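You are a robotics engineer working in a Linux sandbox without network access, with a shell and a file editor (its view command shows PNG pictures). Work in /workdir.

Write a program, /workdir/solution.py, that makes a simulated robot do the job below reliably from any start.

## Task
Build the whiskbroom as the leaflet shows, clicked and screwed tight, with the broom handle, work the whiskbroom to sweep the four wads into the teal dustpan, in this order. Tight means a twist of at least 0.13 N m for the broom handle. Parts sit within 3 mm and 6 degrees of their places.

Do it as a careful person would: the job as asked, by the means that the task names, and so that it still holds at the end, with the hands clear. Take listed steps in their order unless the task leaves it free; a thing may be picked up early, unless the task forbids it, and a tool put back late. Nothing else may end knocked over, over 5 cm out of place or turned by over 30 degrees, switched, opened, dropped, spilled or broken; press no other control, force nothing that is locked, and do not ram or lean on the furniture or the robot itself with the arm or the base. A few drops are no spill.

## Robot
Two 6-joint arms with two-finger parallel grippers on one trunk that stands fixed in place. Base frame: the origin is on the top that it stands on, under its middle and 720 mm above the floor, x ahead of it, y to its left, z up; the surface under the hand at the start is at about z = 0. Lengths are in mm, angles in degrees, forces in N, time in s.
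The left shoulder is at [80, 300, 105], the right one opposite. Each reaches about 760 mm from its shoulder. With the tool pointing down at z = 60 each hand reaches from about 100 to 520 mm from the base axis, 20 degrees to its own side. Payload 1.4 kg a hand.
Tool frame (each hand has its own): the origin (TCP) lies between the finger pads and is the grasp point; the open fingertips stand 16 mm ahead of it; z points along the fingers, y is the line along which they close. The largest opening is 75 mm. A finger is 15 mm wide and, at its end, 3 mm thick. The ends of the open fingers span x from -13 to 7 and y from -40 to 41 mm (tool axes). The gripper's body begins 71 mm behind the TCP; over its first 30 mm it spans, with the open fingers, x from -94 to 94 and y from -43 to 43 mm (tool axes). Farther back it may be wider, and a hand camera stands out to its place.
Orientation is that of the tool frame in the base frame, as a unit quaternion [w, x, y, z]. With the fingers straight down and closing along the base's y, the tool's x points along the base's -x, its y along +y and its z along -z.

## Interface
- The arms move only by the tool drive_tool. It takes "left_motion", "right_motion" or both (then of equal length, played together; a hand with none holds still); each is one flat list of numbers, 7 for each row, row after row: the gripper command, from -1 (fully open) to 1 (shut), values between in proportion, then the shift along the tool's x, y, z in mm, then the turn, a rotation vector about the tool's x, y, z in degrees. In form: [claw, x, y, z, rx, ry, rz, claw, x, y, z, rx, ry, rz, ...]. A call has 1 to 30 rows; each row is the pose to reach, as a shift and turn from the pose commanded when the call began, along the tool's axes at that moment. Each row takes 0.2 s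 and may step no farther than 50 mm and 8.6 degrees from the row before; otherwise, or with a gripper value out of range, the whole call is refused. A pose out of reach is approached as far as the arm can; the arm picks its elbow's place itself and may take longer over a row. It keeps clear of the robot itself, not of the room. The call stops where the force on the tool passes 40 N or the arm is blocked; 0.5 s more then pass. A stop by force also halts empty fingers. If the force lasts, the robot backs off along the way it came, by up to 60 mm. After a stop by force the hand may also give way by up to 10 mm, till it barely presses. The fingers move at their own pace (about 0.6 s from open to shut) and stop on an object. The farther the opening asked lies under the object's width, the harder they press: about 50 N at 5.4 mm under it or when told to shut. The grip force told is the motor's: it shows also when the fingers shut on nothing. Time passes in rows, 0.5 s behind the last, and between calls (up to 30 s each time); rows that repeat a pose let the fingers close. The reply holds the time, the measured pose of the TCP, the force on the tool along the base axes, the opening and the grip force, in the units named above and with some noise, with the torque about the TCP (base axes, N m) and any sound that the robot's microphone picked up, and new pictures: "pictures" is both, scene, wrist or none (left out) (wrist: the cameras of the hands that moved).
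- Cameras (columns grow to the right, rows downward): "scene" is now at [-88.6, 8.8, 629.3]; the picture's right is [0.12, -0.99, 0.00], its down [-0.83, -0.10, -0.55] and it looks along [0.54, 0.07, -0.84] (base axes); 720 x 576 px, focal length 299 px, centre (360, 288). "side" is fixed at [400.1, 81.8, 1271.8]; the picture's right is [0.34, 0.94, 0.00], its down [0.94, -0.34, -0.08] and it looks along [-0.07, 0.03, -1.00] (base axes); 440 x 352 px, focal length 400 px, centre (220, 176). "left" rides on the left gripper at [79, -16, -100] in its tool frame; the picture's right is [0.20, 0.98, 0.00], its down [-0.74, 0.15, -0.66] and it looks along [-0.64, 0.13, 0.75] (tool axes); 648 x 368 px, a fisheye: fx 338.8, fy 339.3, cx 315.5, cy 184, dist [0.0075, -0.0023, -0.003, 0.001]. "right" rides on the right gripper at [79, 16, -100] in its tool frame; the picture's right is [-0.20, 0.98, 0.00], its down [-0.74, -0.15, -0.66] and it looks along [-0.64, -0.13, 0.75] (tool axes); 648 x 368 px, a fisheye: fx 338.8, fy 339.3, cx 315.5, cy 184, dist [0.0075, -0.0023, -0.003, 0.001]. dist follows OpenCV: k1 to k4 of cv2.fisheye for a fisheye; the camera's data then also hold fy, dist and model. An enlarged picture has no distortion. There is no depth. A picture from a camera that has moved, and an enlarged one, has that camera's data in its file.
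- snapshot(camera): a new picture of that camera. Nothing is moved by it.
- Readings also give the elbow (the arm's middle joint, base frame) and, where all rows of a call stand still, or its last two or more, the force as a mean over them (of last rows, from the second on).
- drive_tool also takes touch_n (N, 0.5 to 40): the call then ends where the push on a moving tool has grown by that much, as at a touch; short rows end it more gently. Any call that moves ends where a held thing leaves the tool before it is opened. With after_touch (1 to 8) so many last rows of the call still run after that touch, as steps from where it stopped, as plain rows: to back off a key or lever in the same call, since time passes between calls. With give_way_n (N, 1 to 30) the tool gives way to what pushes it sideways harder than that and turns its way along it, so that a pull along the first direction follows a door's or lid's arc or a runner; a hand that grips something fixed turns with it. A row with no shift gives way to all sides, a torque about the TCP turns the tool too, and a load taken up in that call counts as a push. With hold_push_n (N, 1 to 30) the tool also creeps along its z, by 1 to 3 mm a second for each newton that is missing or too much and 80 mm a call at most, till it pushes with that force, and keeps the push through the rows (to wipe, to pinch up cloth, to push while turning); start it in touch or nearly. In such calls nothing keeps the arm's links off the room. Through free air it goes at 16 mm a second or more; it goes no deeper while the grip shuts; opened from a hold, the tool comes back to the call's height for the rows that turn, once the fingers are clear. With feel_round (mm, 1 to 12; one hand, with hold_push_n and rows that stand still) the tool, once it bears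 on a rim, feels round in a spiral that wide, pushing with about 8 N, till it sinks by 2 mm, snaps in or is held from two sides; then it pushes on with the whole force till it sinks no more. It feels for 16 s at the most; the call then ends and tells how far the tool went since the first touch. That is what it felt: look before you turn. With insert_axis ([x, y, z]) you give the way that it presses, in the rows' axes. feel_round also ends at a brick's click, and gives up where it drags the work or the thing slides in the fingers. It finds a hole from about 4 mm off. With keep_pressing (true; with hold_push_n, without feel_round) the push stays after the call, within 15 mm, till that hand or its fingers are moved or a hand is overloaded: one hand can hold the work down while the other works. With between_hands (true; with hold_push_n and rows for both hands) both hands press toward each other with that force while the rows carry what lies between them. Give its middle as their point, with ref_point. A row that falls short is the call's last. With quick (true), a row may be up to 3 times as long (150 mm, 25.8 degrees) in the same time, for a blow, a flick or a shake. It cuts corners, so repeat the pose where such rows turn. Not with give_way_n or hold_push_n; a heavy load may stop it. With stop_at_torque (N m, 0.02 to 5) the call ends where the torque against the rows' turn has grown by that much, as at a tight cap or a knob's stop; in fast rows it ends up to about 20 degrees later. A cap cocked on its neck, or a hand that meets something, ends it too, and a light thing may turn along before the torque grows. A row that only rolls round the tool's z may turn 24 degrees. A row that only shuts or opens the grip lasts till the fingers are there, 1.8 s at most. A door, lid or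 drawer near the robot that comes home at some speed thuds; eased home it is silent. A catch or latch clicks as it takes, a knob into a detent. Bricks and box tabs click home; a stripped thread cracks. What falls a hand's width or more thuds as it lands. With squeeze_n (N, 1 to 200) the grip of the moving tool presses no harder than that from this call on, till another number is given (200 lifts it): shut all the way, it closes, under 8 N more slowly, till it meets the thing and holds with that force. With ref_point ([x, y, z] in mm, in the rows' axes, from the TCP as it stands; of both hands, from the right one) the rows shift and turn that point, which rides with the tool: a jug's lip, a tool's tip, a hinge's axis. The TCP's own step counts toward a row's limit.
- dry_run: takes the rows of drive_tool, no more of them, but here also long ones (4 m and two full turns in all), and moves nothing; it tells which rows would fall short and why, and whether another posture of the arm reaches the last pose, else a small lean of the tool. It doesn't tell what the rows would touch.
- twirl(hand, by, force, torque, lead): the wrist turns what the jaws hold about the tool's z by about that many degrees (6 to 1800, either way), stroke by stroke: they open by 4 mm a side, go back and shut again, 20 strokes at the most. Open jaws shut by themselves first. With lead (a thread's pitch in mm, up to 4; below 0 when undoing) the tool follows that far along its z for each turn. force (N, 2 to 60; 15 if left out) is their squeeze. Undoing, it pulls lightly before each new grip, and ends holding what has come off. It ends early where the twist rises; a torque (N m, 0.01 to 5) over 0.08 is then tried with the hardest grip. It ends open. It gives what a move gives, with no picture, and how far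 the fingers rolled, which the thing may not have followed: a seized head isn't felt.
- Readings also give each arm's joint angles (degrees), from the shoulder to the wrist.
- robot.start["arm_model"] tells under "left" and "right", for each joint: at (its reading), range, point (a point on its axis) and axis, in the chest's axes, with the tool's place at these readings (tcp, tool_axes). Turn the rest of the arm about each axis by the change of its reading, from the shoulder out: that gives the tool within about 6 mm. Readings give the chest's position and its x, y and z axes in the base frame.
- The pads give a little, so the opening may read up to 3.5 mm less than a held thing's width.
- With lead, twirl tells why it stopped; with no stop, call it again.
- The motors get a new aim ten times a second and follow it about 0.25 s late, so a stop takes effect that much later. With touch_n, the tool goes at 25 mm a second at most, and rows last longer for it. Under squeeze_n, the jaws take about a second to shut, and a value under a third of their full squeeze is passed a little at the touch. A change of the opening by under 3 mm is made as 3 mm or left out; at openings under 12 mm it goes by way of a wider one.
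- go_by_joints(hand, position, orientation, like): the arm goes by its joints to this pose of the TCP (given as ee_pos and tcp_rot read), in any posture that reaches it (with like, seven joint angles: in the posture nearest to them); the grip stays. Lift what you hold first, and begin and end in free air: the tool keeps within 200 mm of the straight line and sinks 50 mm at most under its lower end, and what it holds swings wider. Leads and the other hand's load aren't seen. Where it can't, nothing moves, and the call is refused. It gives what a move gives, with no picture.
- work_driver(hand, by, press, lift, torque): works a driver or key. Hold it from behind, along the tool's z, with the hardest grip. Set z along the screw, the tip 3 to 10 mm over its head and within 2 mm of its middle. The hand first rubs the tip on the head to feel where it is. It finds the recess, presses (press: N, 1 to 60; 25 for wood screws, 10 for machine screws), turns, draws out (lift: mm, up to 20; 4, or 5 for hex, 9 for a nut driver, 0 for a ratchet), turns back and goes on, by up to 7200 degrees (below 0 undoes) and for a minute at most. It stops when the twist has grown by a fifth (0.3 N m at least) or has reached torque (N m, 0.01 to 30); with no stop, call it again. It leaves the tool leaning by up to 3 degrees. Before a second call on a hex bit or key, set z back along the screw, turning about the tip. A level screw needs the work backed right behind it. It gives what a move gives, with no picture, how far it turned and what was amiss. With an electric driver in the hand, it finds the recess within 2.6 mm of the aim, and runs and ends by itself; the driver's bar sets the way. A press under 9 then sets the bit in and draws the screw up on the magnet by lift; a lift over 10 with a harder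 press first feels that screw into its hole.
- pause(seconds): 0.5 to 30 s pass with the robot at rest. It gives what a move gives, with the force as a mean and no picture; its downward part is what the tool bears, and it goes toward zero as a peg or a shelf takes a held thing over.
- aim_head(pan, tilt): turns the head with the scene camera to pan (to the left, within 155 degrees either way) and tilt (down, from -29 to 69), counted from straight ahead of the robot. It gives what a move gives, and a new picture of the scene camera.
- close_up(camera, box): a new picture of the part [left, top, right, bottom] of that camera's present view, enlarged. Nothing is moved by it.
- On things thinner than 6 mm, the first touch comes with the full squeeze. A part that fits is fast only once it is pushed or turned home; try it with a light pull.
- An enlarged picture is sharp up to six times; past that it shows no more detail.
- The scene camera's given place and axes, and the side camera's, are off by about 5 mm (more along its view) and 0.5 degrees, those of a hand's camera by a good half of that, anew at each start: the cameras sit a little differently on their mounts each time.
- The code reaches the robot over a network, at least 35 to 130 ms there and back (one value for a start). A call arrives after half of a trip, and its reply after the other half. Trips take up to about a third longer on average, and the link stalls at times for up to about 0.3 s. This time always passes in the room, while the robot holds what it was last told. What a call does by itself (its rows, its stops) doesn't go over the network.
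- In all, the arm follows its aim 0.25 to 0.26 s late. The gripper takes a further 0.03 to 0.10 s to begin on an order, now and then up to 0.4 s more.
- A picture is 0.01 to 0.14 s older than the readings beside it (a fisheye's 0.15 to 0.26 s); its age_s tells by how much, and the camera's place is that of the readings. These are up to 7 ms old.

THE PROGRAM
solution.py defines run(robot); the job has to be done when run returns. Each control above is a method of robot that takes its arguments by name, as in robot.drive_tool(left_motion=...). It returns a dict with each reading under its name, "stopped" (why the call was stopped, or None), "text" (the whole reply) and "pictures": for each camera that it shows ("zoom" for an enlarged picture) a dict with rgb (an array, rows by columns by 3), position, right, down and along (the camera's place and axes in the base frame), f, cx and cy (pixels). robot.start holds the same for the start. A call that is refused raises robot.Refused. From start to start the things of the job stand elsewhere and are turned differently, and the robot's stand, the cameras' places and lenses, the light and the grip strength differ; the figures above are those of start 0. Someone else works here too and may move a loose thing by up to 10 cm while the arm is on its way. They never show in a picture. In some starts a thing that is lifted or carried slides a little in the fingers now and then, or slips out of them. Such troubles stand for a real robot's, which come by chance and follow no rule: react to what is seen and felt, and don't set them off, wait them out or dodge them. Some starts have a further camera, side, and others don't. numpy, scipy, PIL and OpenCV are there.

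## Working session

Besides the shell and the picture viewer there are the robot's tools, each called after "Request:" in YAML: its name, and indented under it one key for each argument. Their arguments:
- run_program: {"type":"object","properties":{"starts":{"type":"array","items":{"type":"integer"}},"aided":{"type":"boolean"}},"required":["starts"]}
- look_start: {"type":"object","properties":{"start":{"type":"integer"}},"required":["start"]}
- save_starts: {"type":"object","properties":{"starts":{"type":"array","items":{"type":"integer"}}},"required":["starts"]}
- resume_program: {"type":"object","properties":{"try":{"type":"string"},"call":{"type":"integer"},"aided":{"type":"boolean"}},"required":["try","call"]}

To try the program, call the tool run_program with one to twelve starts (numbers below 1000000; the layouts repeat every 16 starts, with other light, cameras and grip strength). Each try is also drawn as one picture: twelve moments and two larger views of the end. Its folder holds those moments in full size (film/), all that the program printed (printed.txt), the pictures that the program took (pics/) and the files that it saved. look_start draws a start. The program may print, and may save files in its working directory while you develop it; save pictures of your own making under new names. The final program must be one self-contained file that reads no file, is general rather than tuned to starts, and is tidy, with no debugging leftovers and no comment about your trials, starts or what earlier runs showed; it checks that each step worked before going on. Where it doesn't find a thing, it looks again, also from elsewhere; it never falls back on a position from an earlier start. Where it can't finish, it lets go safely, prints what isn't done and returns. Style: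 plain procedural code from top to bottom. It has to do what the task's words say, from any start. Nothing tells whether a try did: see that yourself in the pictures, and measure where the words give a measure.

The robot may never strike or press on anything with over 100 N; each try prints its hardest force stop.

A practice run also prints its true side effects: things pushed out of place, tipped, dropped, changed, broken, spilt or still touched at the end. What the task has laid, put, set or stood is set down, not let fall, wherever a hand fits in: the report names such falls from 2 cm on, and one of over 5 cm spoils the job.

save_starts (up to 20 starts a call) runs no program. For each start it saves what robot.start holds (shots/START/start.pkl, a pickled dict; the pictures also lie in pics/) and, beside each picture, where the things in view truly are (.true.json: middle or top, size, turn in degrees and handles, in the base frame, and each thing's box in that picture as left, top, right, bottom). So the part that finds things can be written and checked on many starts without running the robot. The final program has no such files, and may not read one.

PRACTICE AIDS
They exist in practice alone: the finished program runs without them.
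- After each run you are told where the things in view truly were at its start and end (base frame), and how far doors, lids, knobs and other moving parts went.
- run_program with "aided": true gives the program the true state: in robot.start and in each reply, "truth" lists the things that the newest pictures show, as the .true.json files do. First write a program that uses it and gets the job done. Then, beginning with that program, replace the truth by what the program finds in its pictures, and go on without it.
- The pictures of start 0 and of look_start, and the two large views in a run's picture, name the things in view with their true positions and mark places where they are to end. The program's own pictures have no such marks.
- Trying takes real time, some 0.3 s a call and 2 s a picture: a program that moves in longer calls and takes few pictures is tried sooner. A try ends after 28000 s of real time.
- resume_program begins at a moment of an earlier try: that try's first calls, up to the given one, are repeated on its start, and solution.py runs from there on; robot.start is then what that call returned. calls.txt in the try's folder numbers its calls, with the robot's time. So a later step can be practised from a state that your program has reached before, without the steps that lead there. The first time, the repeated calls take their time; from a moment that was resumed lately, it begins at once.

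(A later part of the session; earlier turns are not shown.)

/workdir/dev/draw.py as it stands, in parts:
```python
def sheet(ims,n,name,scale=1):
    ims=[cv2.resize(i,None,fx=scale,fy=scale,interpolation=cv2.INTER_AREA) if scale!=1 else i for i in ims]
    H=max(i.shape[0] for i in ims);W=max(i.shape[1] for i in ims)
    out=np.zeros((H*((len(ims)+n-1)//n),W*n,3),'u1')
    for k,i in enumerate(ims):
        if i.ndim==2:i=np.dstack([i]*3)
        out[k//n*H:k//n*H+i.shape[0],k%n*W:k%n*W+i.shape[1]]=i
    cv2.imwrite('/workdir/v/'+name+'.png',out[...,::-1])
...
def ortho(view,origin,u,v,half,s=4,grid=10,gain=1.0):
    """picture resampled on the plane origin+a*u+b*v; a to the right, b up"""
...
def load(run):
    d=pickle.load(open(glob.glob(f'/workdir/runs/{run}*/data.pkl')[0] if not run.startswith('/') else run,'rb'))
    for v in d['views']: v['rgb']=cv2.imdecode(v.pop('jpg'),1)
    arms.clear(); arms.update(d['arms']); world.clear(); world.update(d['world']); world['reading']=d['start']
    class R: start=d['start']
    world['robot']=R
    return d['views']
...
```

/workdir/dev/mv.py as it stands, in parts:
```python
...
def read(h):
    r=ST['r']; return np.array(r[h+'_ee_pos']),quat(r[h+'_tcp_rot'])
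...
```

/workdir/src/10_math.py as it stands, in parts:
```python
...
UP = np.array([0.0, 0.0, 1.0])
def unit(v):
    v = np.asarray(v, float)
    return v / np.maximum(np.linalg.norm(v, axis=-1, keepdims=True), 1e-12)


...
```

View /workdir/start0/pics/000_scene.png

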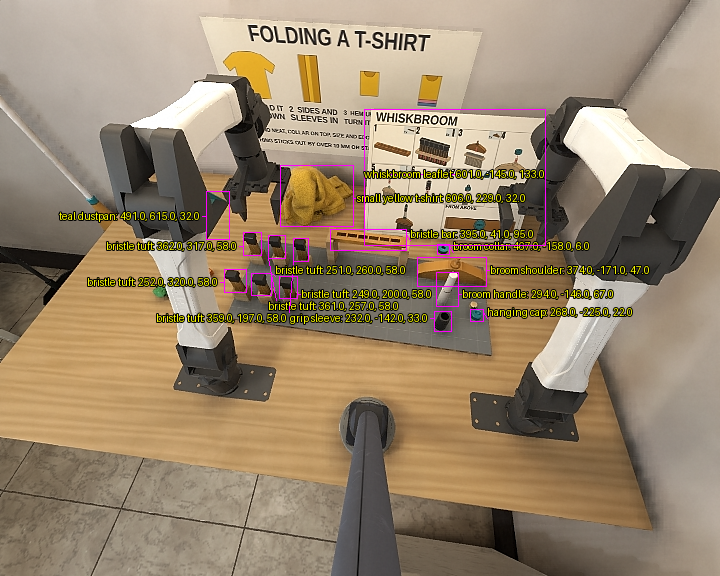

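```bash
cd /workdir && cat dev/lib.py dev/draw.py dev/sv.py lg; ls runs/025_start1 runs/025_start1/film; cat runs/025_start1/log.txt | tail -90 | cut -c1-220
```

```text
import sys,pickle,glob,json,time,os
import numpy as np
np.set_printoptions(precision=2,suppress=True,linewidth=170)
for _f in sorted(glob.glob('/workdir/src/*.py')): exec(compile(open(_f).read(),_f,'exec'))
exec(open('/workdir/dev/draw.py').read())
def sheet(ims,n,name,scale=1):
    ims=[cv2.resize(i,None,fx=scale,fy=scale,interpolation=cv2.INTER_AREA) if scale!=1 else i for i in ims]
    H=max(i.shape[0] for i in ims);W=max(i.shape[1] for i in ims)
    out=np.zeros((H*((len(ims)+n-1)//n),W*n,3),'u1')
    for k,i in enumerate(ims):
        if i.ndim==2:i=np.dstack([i]*3)
        out[k//n*H:k//n*H+i.shape[0],k%n*W:k%n*W+i.shape[1]]=i
    cv2.imwrite('/workdir/v/'+name+'.png',out[...,::-1])
def draw_lines(im,view,lines,col=(255,0,255)):
    for a,b in lines:
        z=carry(inverse(view['camera']),np.array([a,b]))[:,2]
        if z.min()<5: continue
        p=np.clip((project(view,np.array([a,b]))-0.5)*16,-1e6,1e6).astype(int)
        cv2.line(im,tuple(map(int,p[0])),tuple(map(int,p[1])),col,1,cv2.LINE_AA,4)
    return im
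def ortho(view,origin,u,v,half,s=4,grid=10,gain=1.0):
    """picture resampled on the plane origin+a*u+b*v; a to the right, b up"""
    hu,hv=half if hasattr(half,'__len__') else (half,half)
    A,B=np.meshgrid(np.arange(-hu,hu,1/s),np.arange(hv,-hv,-1/s))
    P=np.asarray(origin,float)+A[...,None]*np.asarray(u,float)+B[...,None]*np.asarray(v,float)
    px=(project(view,P)-0.5).astype('f4')
    im=cv2.remap(view['rgb'],px[...,0],px[...,1],cv2.INTER_CUBIC)
    if gain!=1: im=(255*(im/255.)**(1/gain)).astype('u1')
    if grid:
        for a in np.arange(-(hu//grid)*grid,hu,grid):
            for b in np.arange(-(hv//grid)*grid,hv,grid):
                cv2.circle(im,(int(round((a+hu)*s)),int(round((hv-b)*s))),2 if a==0 and b==0 else 1,(255,0,0) if a==0 or b==0 else (0,255,0),-1)
    return im
def revive(v):
    v['log']=np.log(cv2.GaussianBlur(v['rgb'].astype(np.float32),(0,0),0.8)+20); return v
def load(run):
    d=pickle.load(open(glob.glob(f'/workdir/runs/{run}*/data.pkl')[0] if not run.startswith('/') else run,'rb'))
    for v in d['views']: v['rgb']=cv2.imdecode(v.pop('jpg'),1)
    arms.clear(); arms.update(d['arms']); world.clear(); world.update(d['world']); world['reading']=d['start']
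    class R: start=d['start']
    world['robot']=R
    return d['views']
def draw_part(im,view,name,pose,col=(255,0,255)):
    L=visible_lines(name,pose,view['camera'][:3,3]); own=placed_planes(PARTS[name]['shape'],pose)
    return draw_lines(im,view,L[~hidden(own,view['camera'][:3,3],L.mean(1))],col)
def around(view,im,p,r,size=216):
    c=project(view,np.asarray(p,float)); h=r*view['f']/length(p-view['camera'][:3,3])
    s=size/2/h; return cv2.warpAffine(im,np.array([[s,0,size/2-s*c[0]],[0,s,size/2-s*c[1]]]),(size,size),flags=cv2.INTER_AREA)
# sv RUN first-call last-call [scale] [cols] [raw]: views with overlays
exec(open('dev/lib.py').read())
V=load(sys.argv[1]); a,b=int(sys.argv[2]),int(sys.argv[3]); ims=[]
for v in V:
    if a<=v['n']<=b and (v['f']>480 or 'wide' in sys.argv):
        im=v['rgb'].copy()
        if 'raw' not in sys.argv:
            for n,p in v['things'].items():
                if n in PARTS: draw_part(im,v,n,p,(0,255,0))
            if 'held' in v: draw_part(im,v,*v['held'])
        cv2.putText(im,f"{v['n']} {v['hand']} {v.get('tag','')}",(5,25),0,.8,(255,255,0),2); ims.append(im)
sheet(ims,int(sys.argv[5]) if len(sys.argv)>5 else 3,'a',float(sys.argv[4]) if len(sys.argv)>4 else .6); print(len(ims))
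#!/bin/sh
# lg RUN [N]: the tail of a run's log, shortened
sed -e 's/np.float64//g; s/np.True_/True/g; s/np.False_/False/g; s/array//g; s/ cpu=[0-9]*//; s/  */ /g; s/\[ /[/g' /workdir/runs/$1*/log.txt | grep -v "^\[[0-9]* t=[0-9]*\] KEY" | tail -${2:-30} | cut -c1-${3:-170}
runs/025_start1:
calls.txt
ck_cap.pkl
ck_handle.pkl
ck_sleeve.pkl
data.pkl
film
film.png
log.txt
pics
printed.txt
solution.py

runs/025_start1/film:
00_617s.png
01_649s.png
02_687s.png
03_687s.png
04_727s.png
05_766s.png
06_807s.png
07_851s.png
08_897s.png
09_897s.png
10_949s.png
11_990s.png
[376 t=622 cpu=1] check_hold [-1.  -0.   0.5  0.2  0.2 -0. ] at [ -0.7  -0.7 188.7] share 0.91 [0.77, 0.66]
[381 t=632 cpu=1] settle 4 [-0.1  0.3  1.4] [0.1 0.1 0.3]
[383 t=632 cpu=1] check_hold [-0.   0.3 -0.1 -0.1 -0.1 -0.1] at [ -0.6   0.3 180.7] share 0.92 [0.72, 0.77]
[384 t=635 cpu=2] [ -0.22  -0.05 172.61]
[385 t=638 cpu=2] range -100 10
[386 t=638 cpu=2] height [  0.1   -0.01 171.98] 0.60 0.92 [ 0.6 -0.7 -0.5] (array([ -0.,   0., 230.]), 'yaw', 60.0) [392.0, 37.0, 95.0] -89.0
[387 t=643 cpu=2] stroke [ 0.1 -0.5 -0.6 -0.2  0.4  0.9] [-2.  -6.8 -4.5] [ 0.01 -0.09  0.07]
[389 t=644 cpu=2] height [ -0.03  -0.07 172.17] 0.55 0.89 [-0.1  0.5  0.7] (array([ -0.,   0., 229.]), 'yaw', -39.0) [392.0, 37.0, 95.0] -89.0
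[392 t=654 cpu=2] stroke [ 1.8 -1.1  1.5 -0.5 -0.3  0.8] [-1.7 -6.1 -0.2] [-0.15 -0.1   0.04]
[394 t=655 cpu=2] height [ -0.03  -0.14 172.25] 0.60 0.91 [-0.2  0.4  0.2] (array([ -0.,   0., 229.]), 'yaw', 212.0) [392.0, 37.0, 95.0] -89.0
[397 t=665 cpu=2] stroke [ 1.3 -0.8  1.1 -0.2 -0.1  0.8] [2.1 4.  8.4] [-0.1   0.14  0.07]
[399 t=666 cpu=2] height [ -0.04  -0.14 171.93] 0.56 0.80 [ 0.3 -0.6 -0. ] (array([ -0.,   0., 228.]), 'yaw', 102.0) [392.0, 37.0, 95.0] -89.0
[402 t=676 cpu=2] stroke [ 0.4  0.7 -2.  -0.   0.7  0.6] [-0.4 -7.  -6.2] [-0.02 -0.15  0.06]
[404 t=677 cpu=2] height [ -0.03  -0.13 170.58] 0.47 0.80 [-0.  -0.2 -0.4] (array([ -0.,   0., 228.]), 'yaw', -7.0) [392.0, 37.0, 95.0] -89.0
[407 t=687 cpu=2] stroke [ 1.4 -1.   0.8 -0.4 -0.2  0.7] [-0.3 -3.9 -0.3] [-0.19 -0.04  0.06]
[409 t=688 cpu=2] height [ -0.04  -0.17 170.86] 0.52 0.79 [0.4 0.6 0.5] (array([ -0.,   0., 228.]), 'yaw', 244.0) [392.0, 37.0, 95.0] -89.0
[412 t=698 cpu=2] stroke [ 0.7 -0.1  1.2 -0.3 -0.2  1. ] [-1.6 -6.9 -0.5] [-0.2  -0.05  0.06]
[414 t=699 cpu=3] height [ -0.04  -0.17 170.2 ] 0.48 0.46 [-0.2 -0.5 -0.2] (array([ -0.,   0., 227.]), 'yaw', 135.0) [392.0, 37.0, 95.0] -89.0
[417 t=710 cpu=3] stroke [ 1.5 -0.7  1.  -0.3 -0.2  0.9] [-2.  -6.5 -0.4] [-0.16 -0.02  0.09]
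[419 t=711 cpu=3] height [ -0.04  -0.17 169.8 ] 0.52 0.59 [ 0.4 -0.8  0.2] (array([ -0.,   0., 227.]), 'yaw', 27.0) [392.0, 37.0, 95.0] -89.0
[422 t=721 cpu=3] stroke [ 0.9  0.3 -1.8 -0.1  0.4  0.7] [-1.3 -7.2 -6.3] [ 0.04 -0.12  0.09]
[424 t=722 cpu=3] height [ -0.04  -0.15 169.48] 0.48 0.79 [ 0.3  0.4 -0.4] (array([ -0.,   0., 226.]), 'yaw', -82.0) [392.0, 37.0, 95.0] -89.0
[427 t=732 cpu=3] stroke [ 0.9 -0.6  0.1 -0.3  0.   0.7] [-2.2 -5.2 -0.3] [-0.15 -0.02  0.07]
[429 t=734 cpu=3] height [ -0.04  -0.15 169.17] 0.47 0.73 [ 0.3 -0.2  0.4] (array([ -0.,   0., 226.]), 'yaw', 169.0) [392.0, 37.0, 95.0] -89.0
[432 t=744 cpu=3] stroke [ 1.5 -0.8  1.1 -0.5 -0.2  0.7] [-1.5 -6.8  0.2] [-0.14 -0.05  0.11]
[434 t=745 cpu=3] height [ -0.04  -0.16 168.85] 0.44 0.79 [ 0.1 -0.2  0.1] (array([ -0.,   0., 225.]), 'yaw', 61.0) [392.0, 37.0, 95.0] -89.0
[437 t=754 cpu=3] stroke [ 2.4 -1.1  0.9 -0.3 -0.1  0.4] [ 0.6 -0.3  3.9] [-0.03 -0.01  0.07]
[439 t=756 cpu=3] height [ -0.04  -0.16 168.39] 0.47 0.86 [ 0.2 -0.2  0.1] (array([ -0.,   0., 225.]), 'yaw', -50.0) [392.0, 37.0, 95.0] -89.0
[442 t=766 cpu=3] stroke [ 1.9 -1.1  1.6 -0.6 -0.   1.1] [-1.9 -7.8 -0.1] [ 0.02 -0.01  0.41]
[444 t=767 cpu=3] height [ -0.04  -0.16 168.03] 0.45 0.75 [-0.6  0.  -0.1] (array([ -0.,   0., 225.]), 'yaw', 219.0) [392.0, 37.0, 95.0] -89.0
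[447 t=777 cpu=4] stroke [ 2.8 -2.4  2.1 -1.2 -0.3  0.9] [-1.6 -7.7 -2. ] [ 0.03 -0.09  0.36]
[449 t=778 cpu=4] height [ -0.04  -0.16 168.04] 0.50 0.78 [ 0.1  0.1 -0.1] (array([ -0.,   0., 225.]), 'yaw', 216.0) [392.0, 37.0, 95.0] -89.0
[452 t=789 cpu=4] stroke [ 2.6 -3.   2.  -1.1 -0.4  0.9] [-1.  -6.8  1. ] [-0.12  0.    0.3 ]
[454 t=790 cpu=4] height [ -0.04  -0.17 168.03] 0.49 0.87 [0.2 0.1 0.1] (array([ -0.,   0., 225.]), 'yaw', 215.0) [392.0, 37.0, 95.0] -89.0
[457 t=801 cpu=4] stroke [ 3.2 -2.6  2.6 -1.1 -0.6  0.9] [-1.3 -7.6 -0.7] [-0.01 -0.04  0.27]
[459 t=802 cpu=4] height [ -0.04  -0.18 168.03] 0.44 0.88 [-0.3 -0.  -0.2] (array([ -0.,   0., 225.]), 'yaw', 214.0) [392.0, 37.0, 95.0] -89.0
[462 t=811 cpu=4] stroke [ 1.5 -1.   1.  -0.8  0.2  1.4] [-1.7 -6.8  0.1] [ 0.06 -0.05  0.38]
[464 t=812 cpu=4] height [ -0.04  -0.15 168.02] 0.50 0.77 [ 0.  -0.2  0.1] (array([ -0.,   0., 225.]), 'yaw', 203.0) [392.0, 37.0, 95.0] -89.0
[467 t=822 cpu=4] stroke [ 3.5 -1.8  2.7 -1.6 -0.4  1.5] [-1.4 -6.5  0. ] [-0.01 -0.13  0.46]
[469 t=823 cpu=4] height [ -0.04  -0.14 168.07] 0.48 0.71 [-0.2  0.2 -0.3] (array([ -0.,   0., 225.]), 'yaw', 202.0) [392.0, 37.0, 95.0] -89.0
[472 t=833 cpu=4] stroke [ 2.7 -2.   2.  -1.  -0.4  1.1] [-1.7 -7.2  0.5] [-0.04 -0.03  0.38]
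[474 t=834 cpu=4] height [ -0.04  -0.15 168.02] 0.47 0.78 [ 0.1 -0.2  0.4] (array([ -0.,   0., 225.]), 'yaw', 202.0) [392.0, 37.0, 95.0] -89.0
[477 t=844 cpu=4] stroke [ 1.9 -0.8  1.6 -0.9 -0.   1.7] [-1.  -5.2 -0.3] [ 0.04 -0.08  0.54]
[479 t=845 cpu=4] height [ -0.04  -0.16 168.02] 0.46 0.83 [-0.6  0.8 -0.4] (array([ -0.,   0., 225.]), 'yaw', 201.0) [392.0, 37.0, 95.0] -89.0
[482 t=852 cpu=4] CHECKPOINT handle
[490 t=864 cpu=7] best_pose sleeve (array([  61.3, -265.7,   -0.1]), 'tilt', 0, 'yaw', 128, np.float64(0.78))
[490 t=864 cpu=7] plan_move right sleeve ('h38 l48 lo', np.float64(25.5), array([  0.,   0., 225.]), np.True_)
[497 t=876 cpu=7] settle 2 [-0.1  0.6 -0.7] [ 0.2  0.1 -0.1]
[498 t=877 cpu=7] take right sleeve [0.0, 23.7]
[507 t=889 cpu=8] check_hold [ 0.5  0.3  0.5  1.4 -1.3 -0. ] at [  2.2   1.6 295.4] share 0.75 [0.95, 0.92]
[512 t=900 cpu=8] settle 4 [-0.4  0.  -0.3] [-0.3  0.2  0.1]
[514 t=900 cpu=8] check_hold [-0.  -0.1  0.1  0.3 -0.3 -0. ] at [  0.1  -0.7 284.4] share 0.83 [0.96, 0.96]
[516 t=906 cpu=8] down [ 0.61  2.1   3.33  0.25 -0.31  0.3 ] [4.1 2.8 3.9]
[517 t=906 cpu=8] (array([  1.,  -0., 251.]), 'yaw', -77.0, 'tilt', 1, 'bar', [392.0, 37.0, 95.0], 0)
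[519 t=909 cpu=8] push 6 False [ 0.74  1.76  2.14  0.26 -0.4   0.05] (array([  1.,  -0., 251.]), 'yaw', -77.0, 'tilt', 1, 'bar', [392.0, 37.0, 95.0], 0)
[521 t=913 cpu=8] push 10 False [ 1.17  1.61  2.06  0.47 -0.38  0.11] (array([  1.,  -0., 251.]), 'yaw', -77.0, 'tilt', 1, 'bar', [392.0, 37.0, 95.0], 0)
[523 t=916 cpu=9] push 15 False [ 1.61  0.83  2.08  0.45 -0.37  0.02] (array([  0.,   0., 251.]), 'yaw', -77.0, 'tilt', 1, 'bar', [393.0, 37.0, 95.0], 0)
[525 t=919 cpu=9] push 20 False [ 1.35  1.02  2.18  0.55 -0.32  0.07] (array([  0.,   0., 251.]), 'yaw', -77.0, 'tilt', 1, 'bar', [393.0, 37.0, 95.0], 0)
[528 t=922 cpu=9] (array([  0.,   0., 251.]), 'yaw', -77.0, 'tilt', 0, 'bar', [393.0, 37.0, 95.0], 0)
[529 t=924 cpu=9] CHECKPOINT sleeve
[539 t=940 cpu=12] best_pose cap (array([-145.6, -341.1,    0.9]), 'tilt', 0, 'yaw', -110, np.float64(0.71))
[539 t=940 cpu=12] plan_move right cap ('h-60 l45 lo', np.int64(25), array([  0.,   0., 274.]), np.True_)
[546 t=955 cpu=12] settle 2 [-0.1  0.3 -0.9] [ 0.4  0.2 -0. ]
[547 t=956 cpu=12] take right cap [0.0, 23.7]
[556 t=970 cpu=13] check_hold [-0.2 -0.6  0.3 -2.1  2.1  0.1] at [  4.4  -1.7 293.9] share 0.88 [0.61, 0.54]
[559 t=976 cpu=13] settle 2 [ 0.1 -0.2 -0.3] [ 0.1 -0.1 -0.2]
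[561 t=976 cpu=13] check_hold [-0.1  0.  -0.   0.1  0.1  0.1] at [  0.6   0.1 284.8] share 0.66 [0.61, 0.48]
[563 t=979 cpu=13] down [ 1.48  0.84  3.52  0.86 -0.7   0.08] [-3.4 -3.8 -4.2]
[564 t=979 cpu=13] (array([  0.,   0., 292.]), 'yaw', 183.0, 'tilt', 5, 'bar', [393.0, 37.0, 95.0], 0)
[566 t=982 cpu=13] push 6 False [-0.04  1.21  2.99  0.41 -0.27  0.1 ] (array([  0.,   0., 290.]), 'yaw', 183.0, 'tilt', 4, 'bar', [393.0, 37.0, 95.0], 0)
[567 t=986 cpu=13] KEY heard snap
[567 t=986 cpu=13] HEARD snap
[568 t=986 cpu=13] push 10 True [-0.04  0.33  1.    0.25 -0.09  0.1 ] (array([ -1.,  -1., 289.]), 'yaw', 183.0, 'tilt', 3, 'bar', [393.0, 37.0, 95.0], 0)
[571 t=989 cpu=13] (array([  0.,   0., 288.]), 'yaw', 183.0, 'tilt', 0, 'bar', [393.0, 37.0, 95.0], 0)
[572 t=990 cpu=13] CHECKPOINT cap
```

```bash
cd /workdir && python dev/sv.py 025 517 572 0.7 3 raw && python - <<'E'
exec(open('dev/lib.py').read())
V=load('025')
print([(v['n'],v['hand'],v.get('tag')) for v in V if v['n']>500])
v=[v for v in V if v['n']==571][0]
eye=v['camera'][:3,3]; print(eye)
u=unit(np.cross(UP,eye)); 
ims=[]
for n in (507,517,528,571):
    v=[v for v in V if v['n']==n and v['hand']=='left'][0]
    ims.append(ortho(v,(0,0,250),u,UP,(30,70),6,10,1.6))
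sheet(ims,4,'b')
E
```

```text
18
[(503, 'left', None), (504, 'left', None), (506, 'right', None), (507, 'left', None), (513, 'right', None), (514, 'left', None), (517, 'left', 'down'), (519, 'left', 'pushed'), (521, 'left', 'pushed'), (523, 'left', 'pushed'), (525, 'left', 'pushed'), (528, 'left', 'left'), (533, 'right', None), (534, 'right', None), (538, 'right', None), (539, 'right', None), (543, 'right', None), (552, 'left', None), (553, 'left', None), (555, 'right', None), (556, 'left', None), (560, 'right', None), (561, 'left', None), (564, 'left', 'down'), (566, 'left', 'pushed'), (568, 'left', 'pushed'), (571, 'left', 'left')]
[-171.03  124.41  330.1 ]
```

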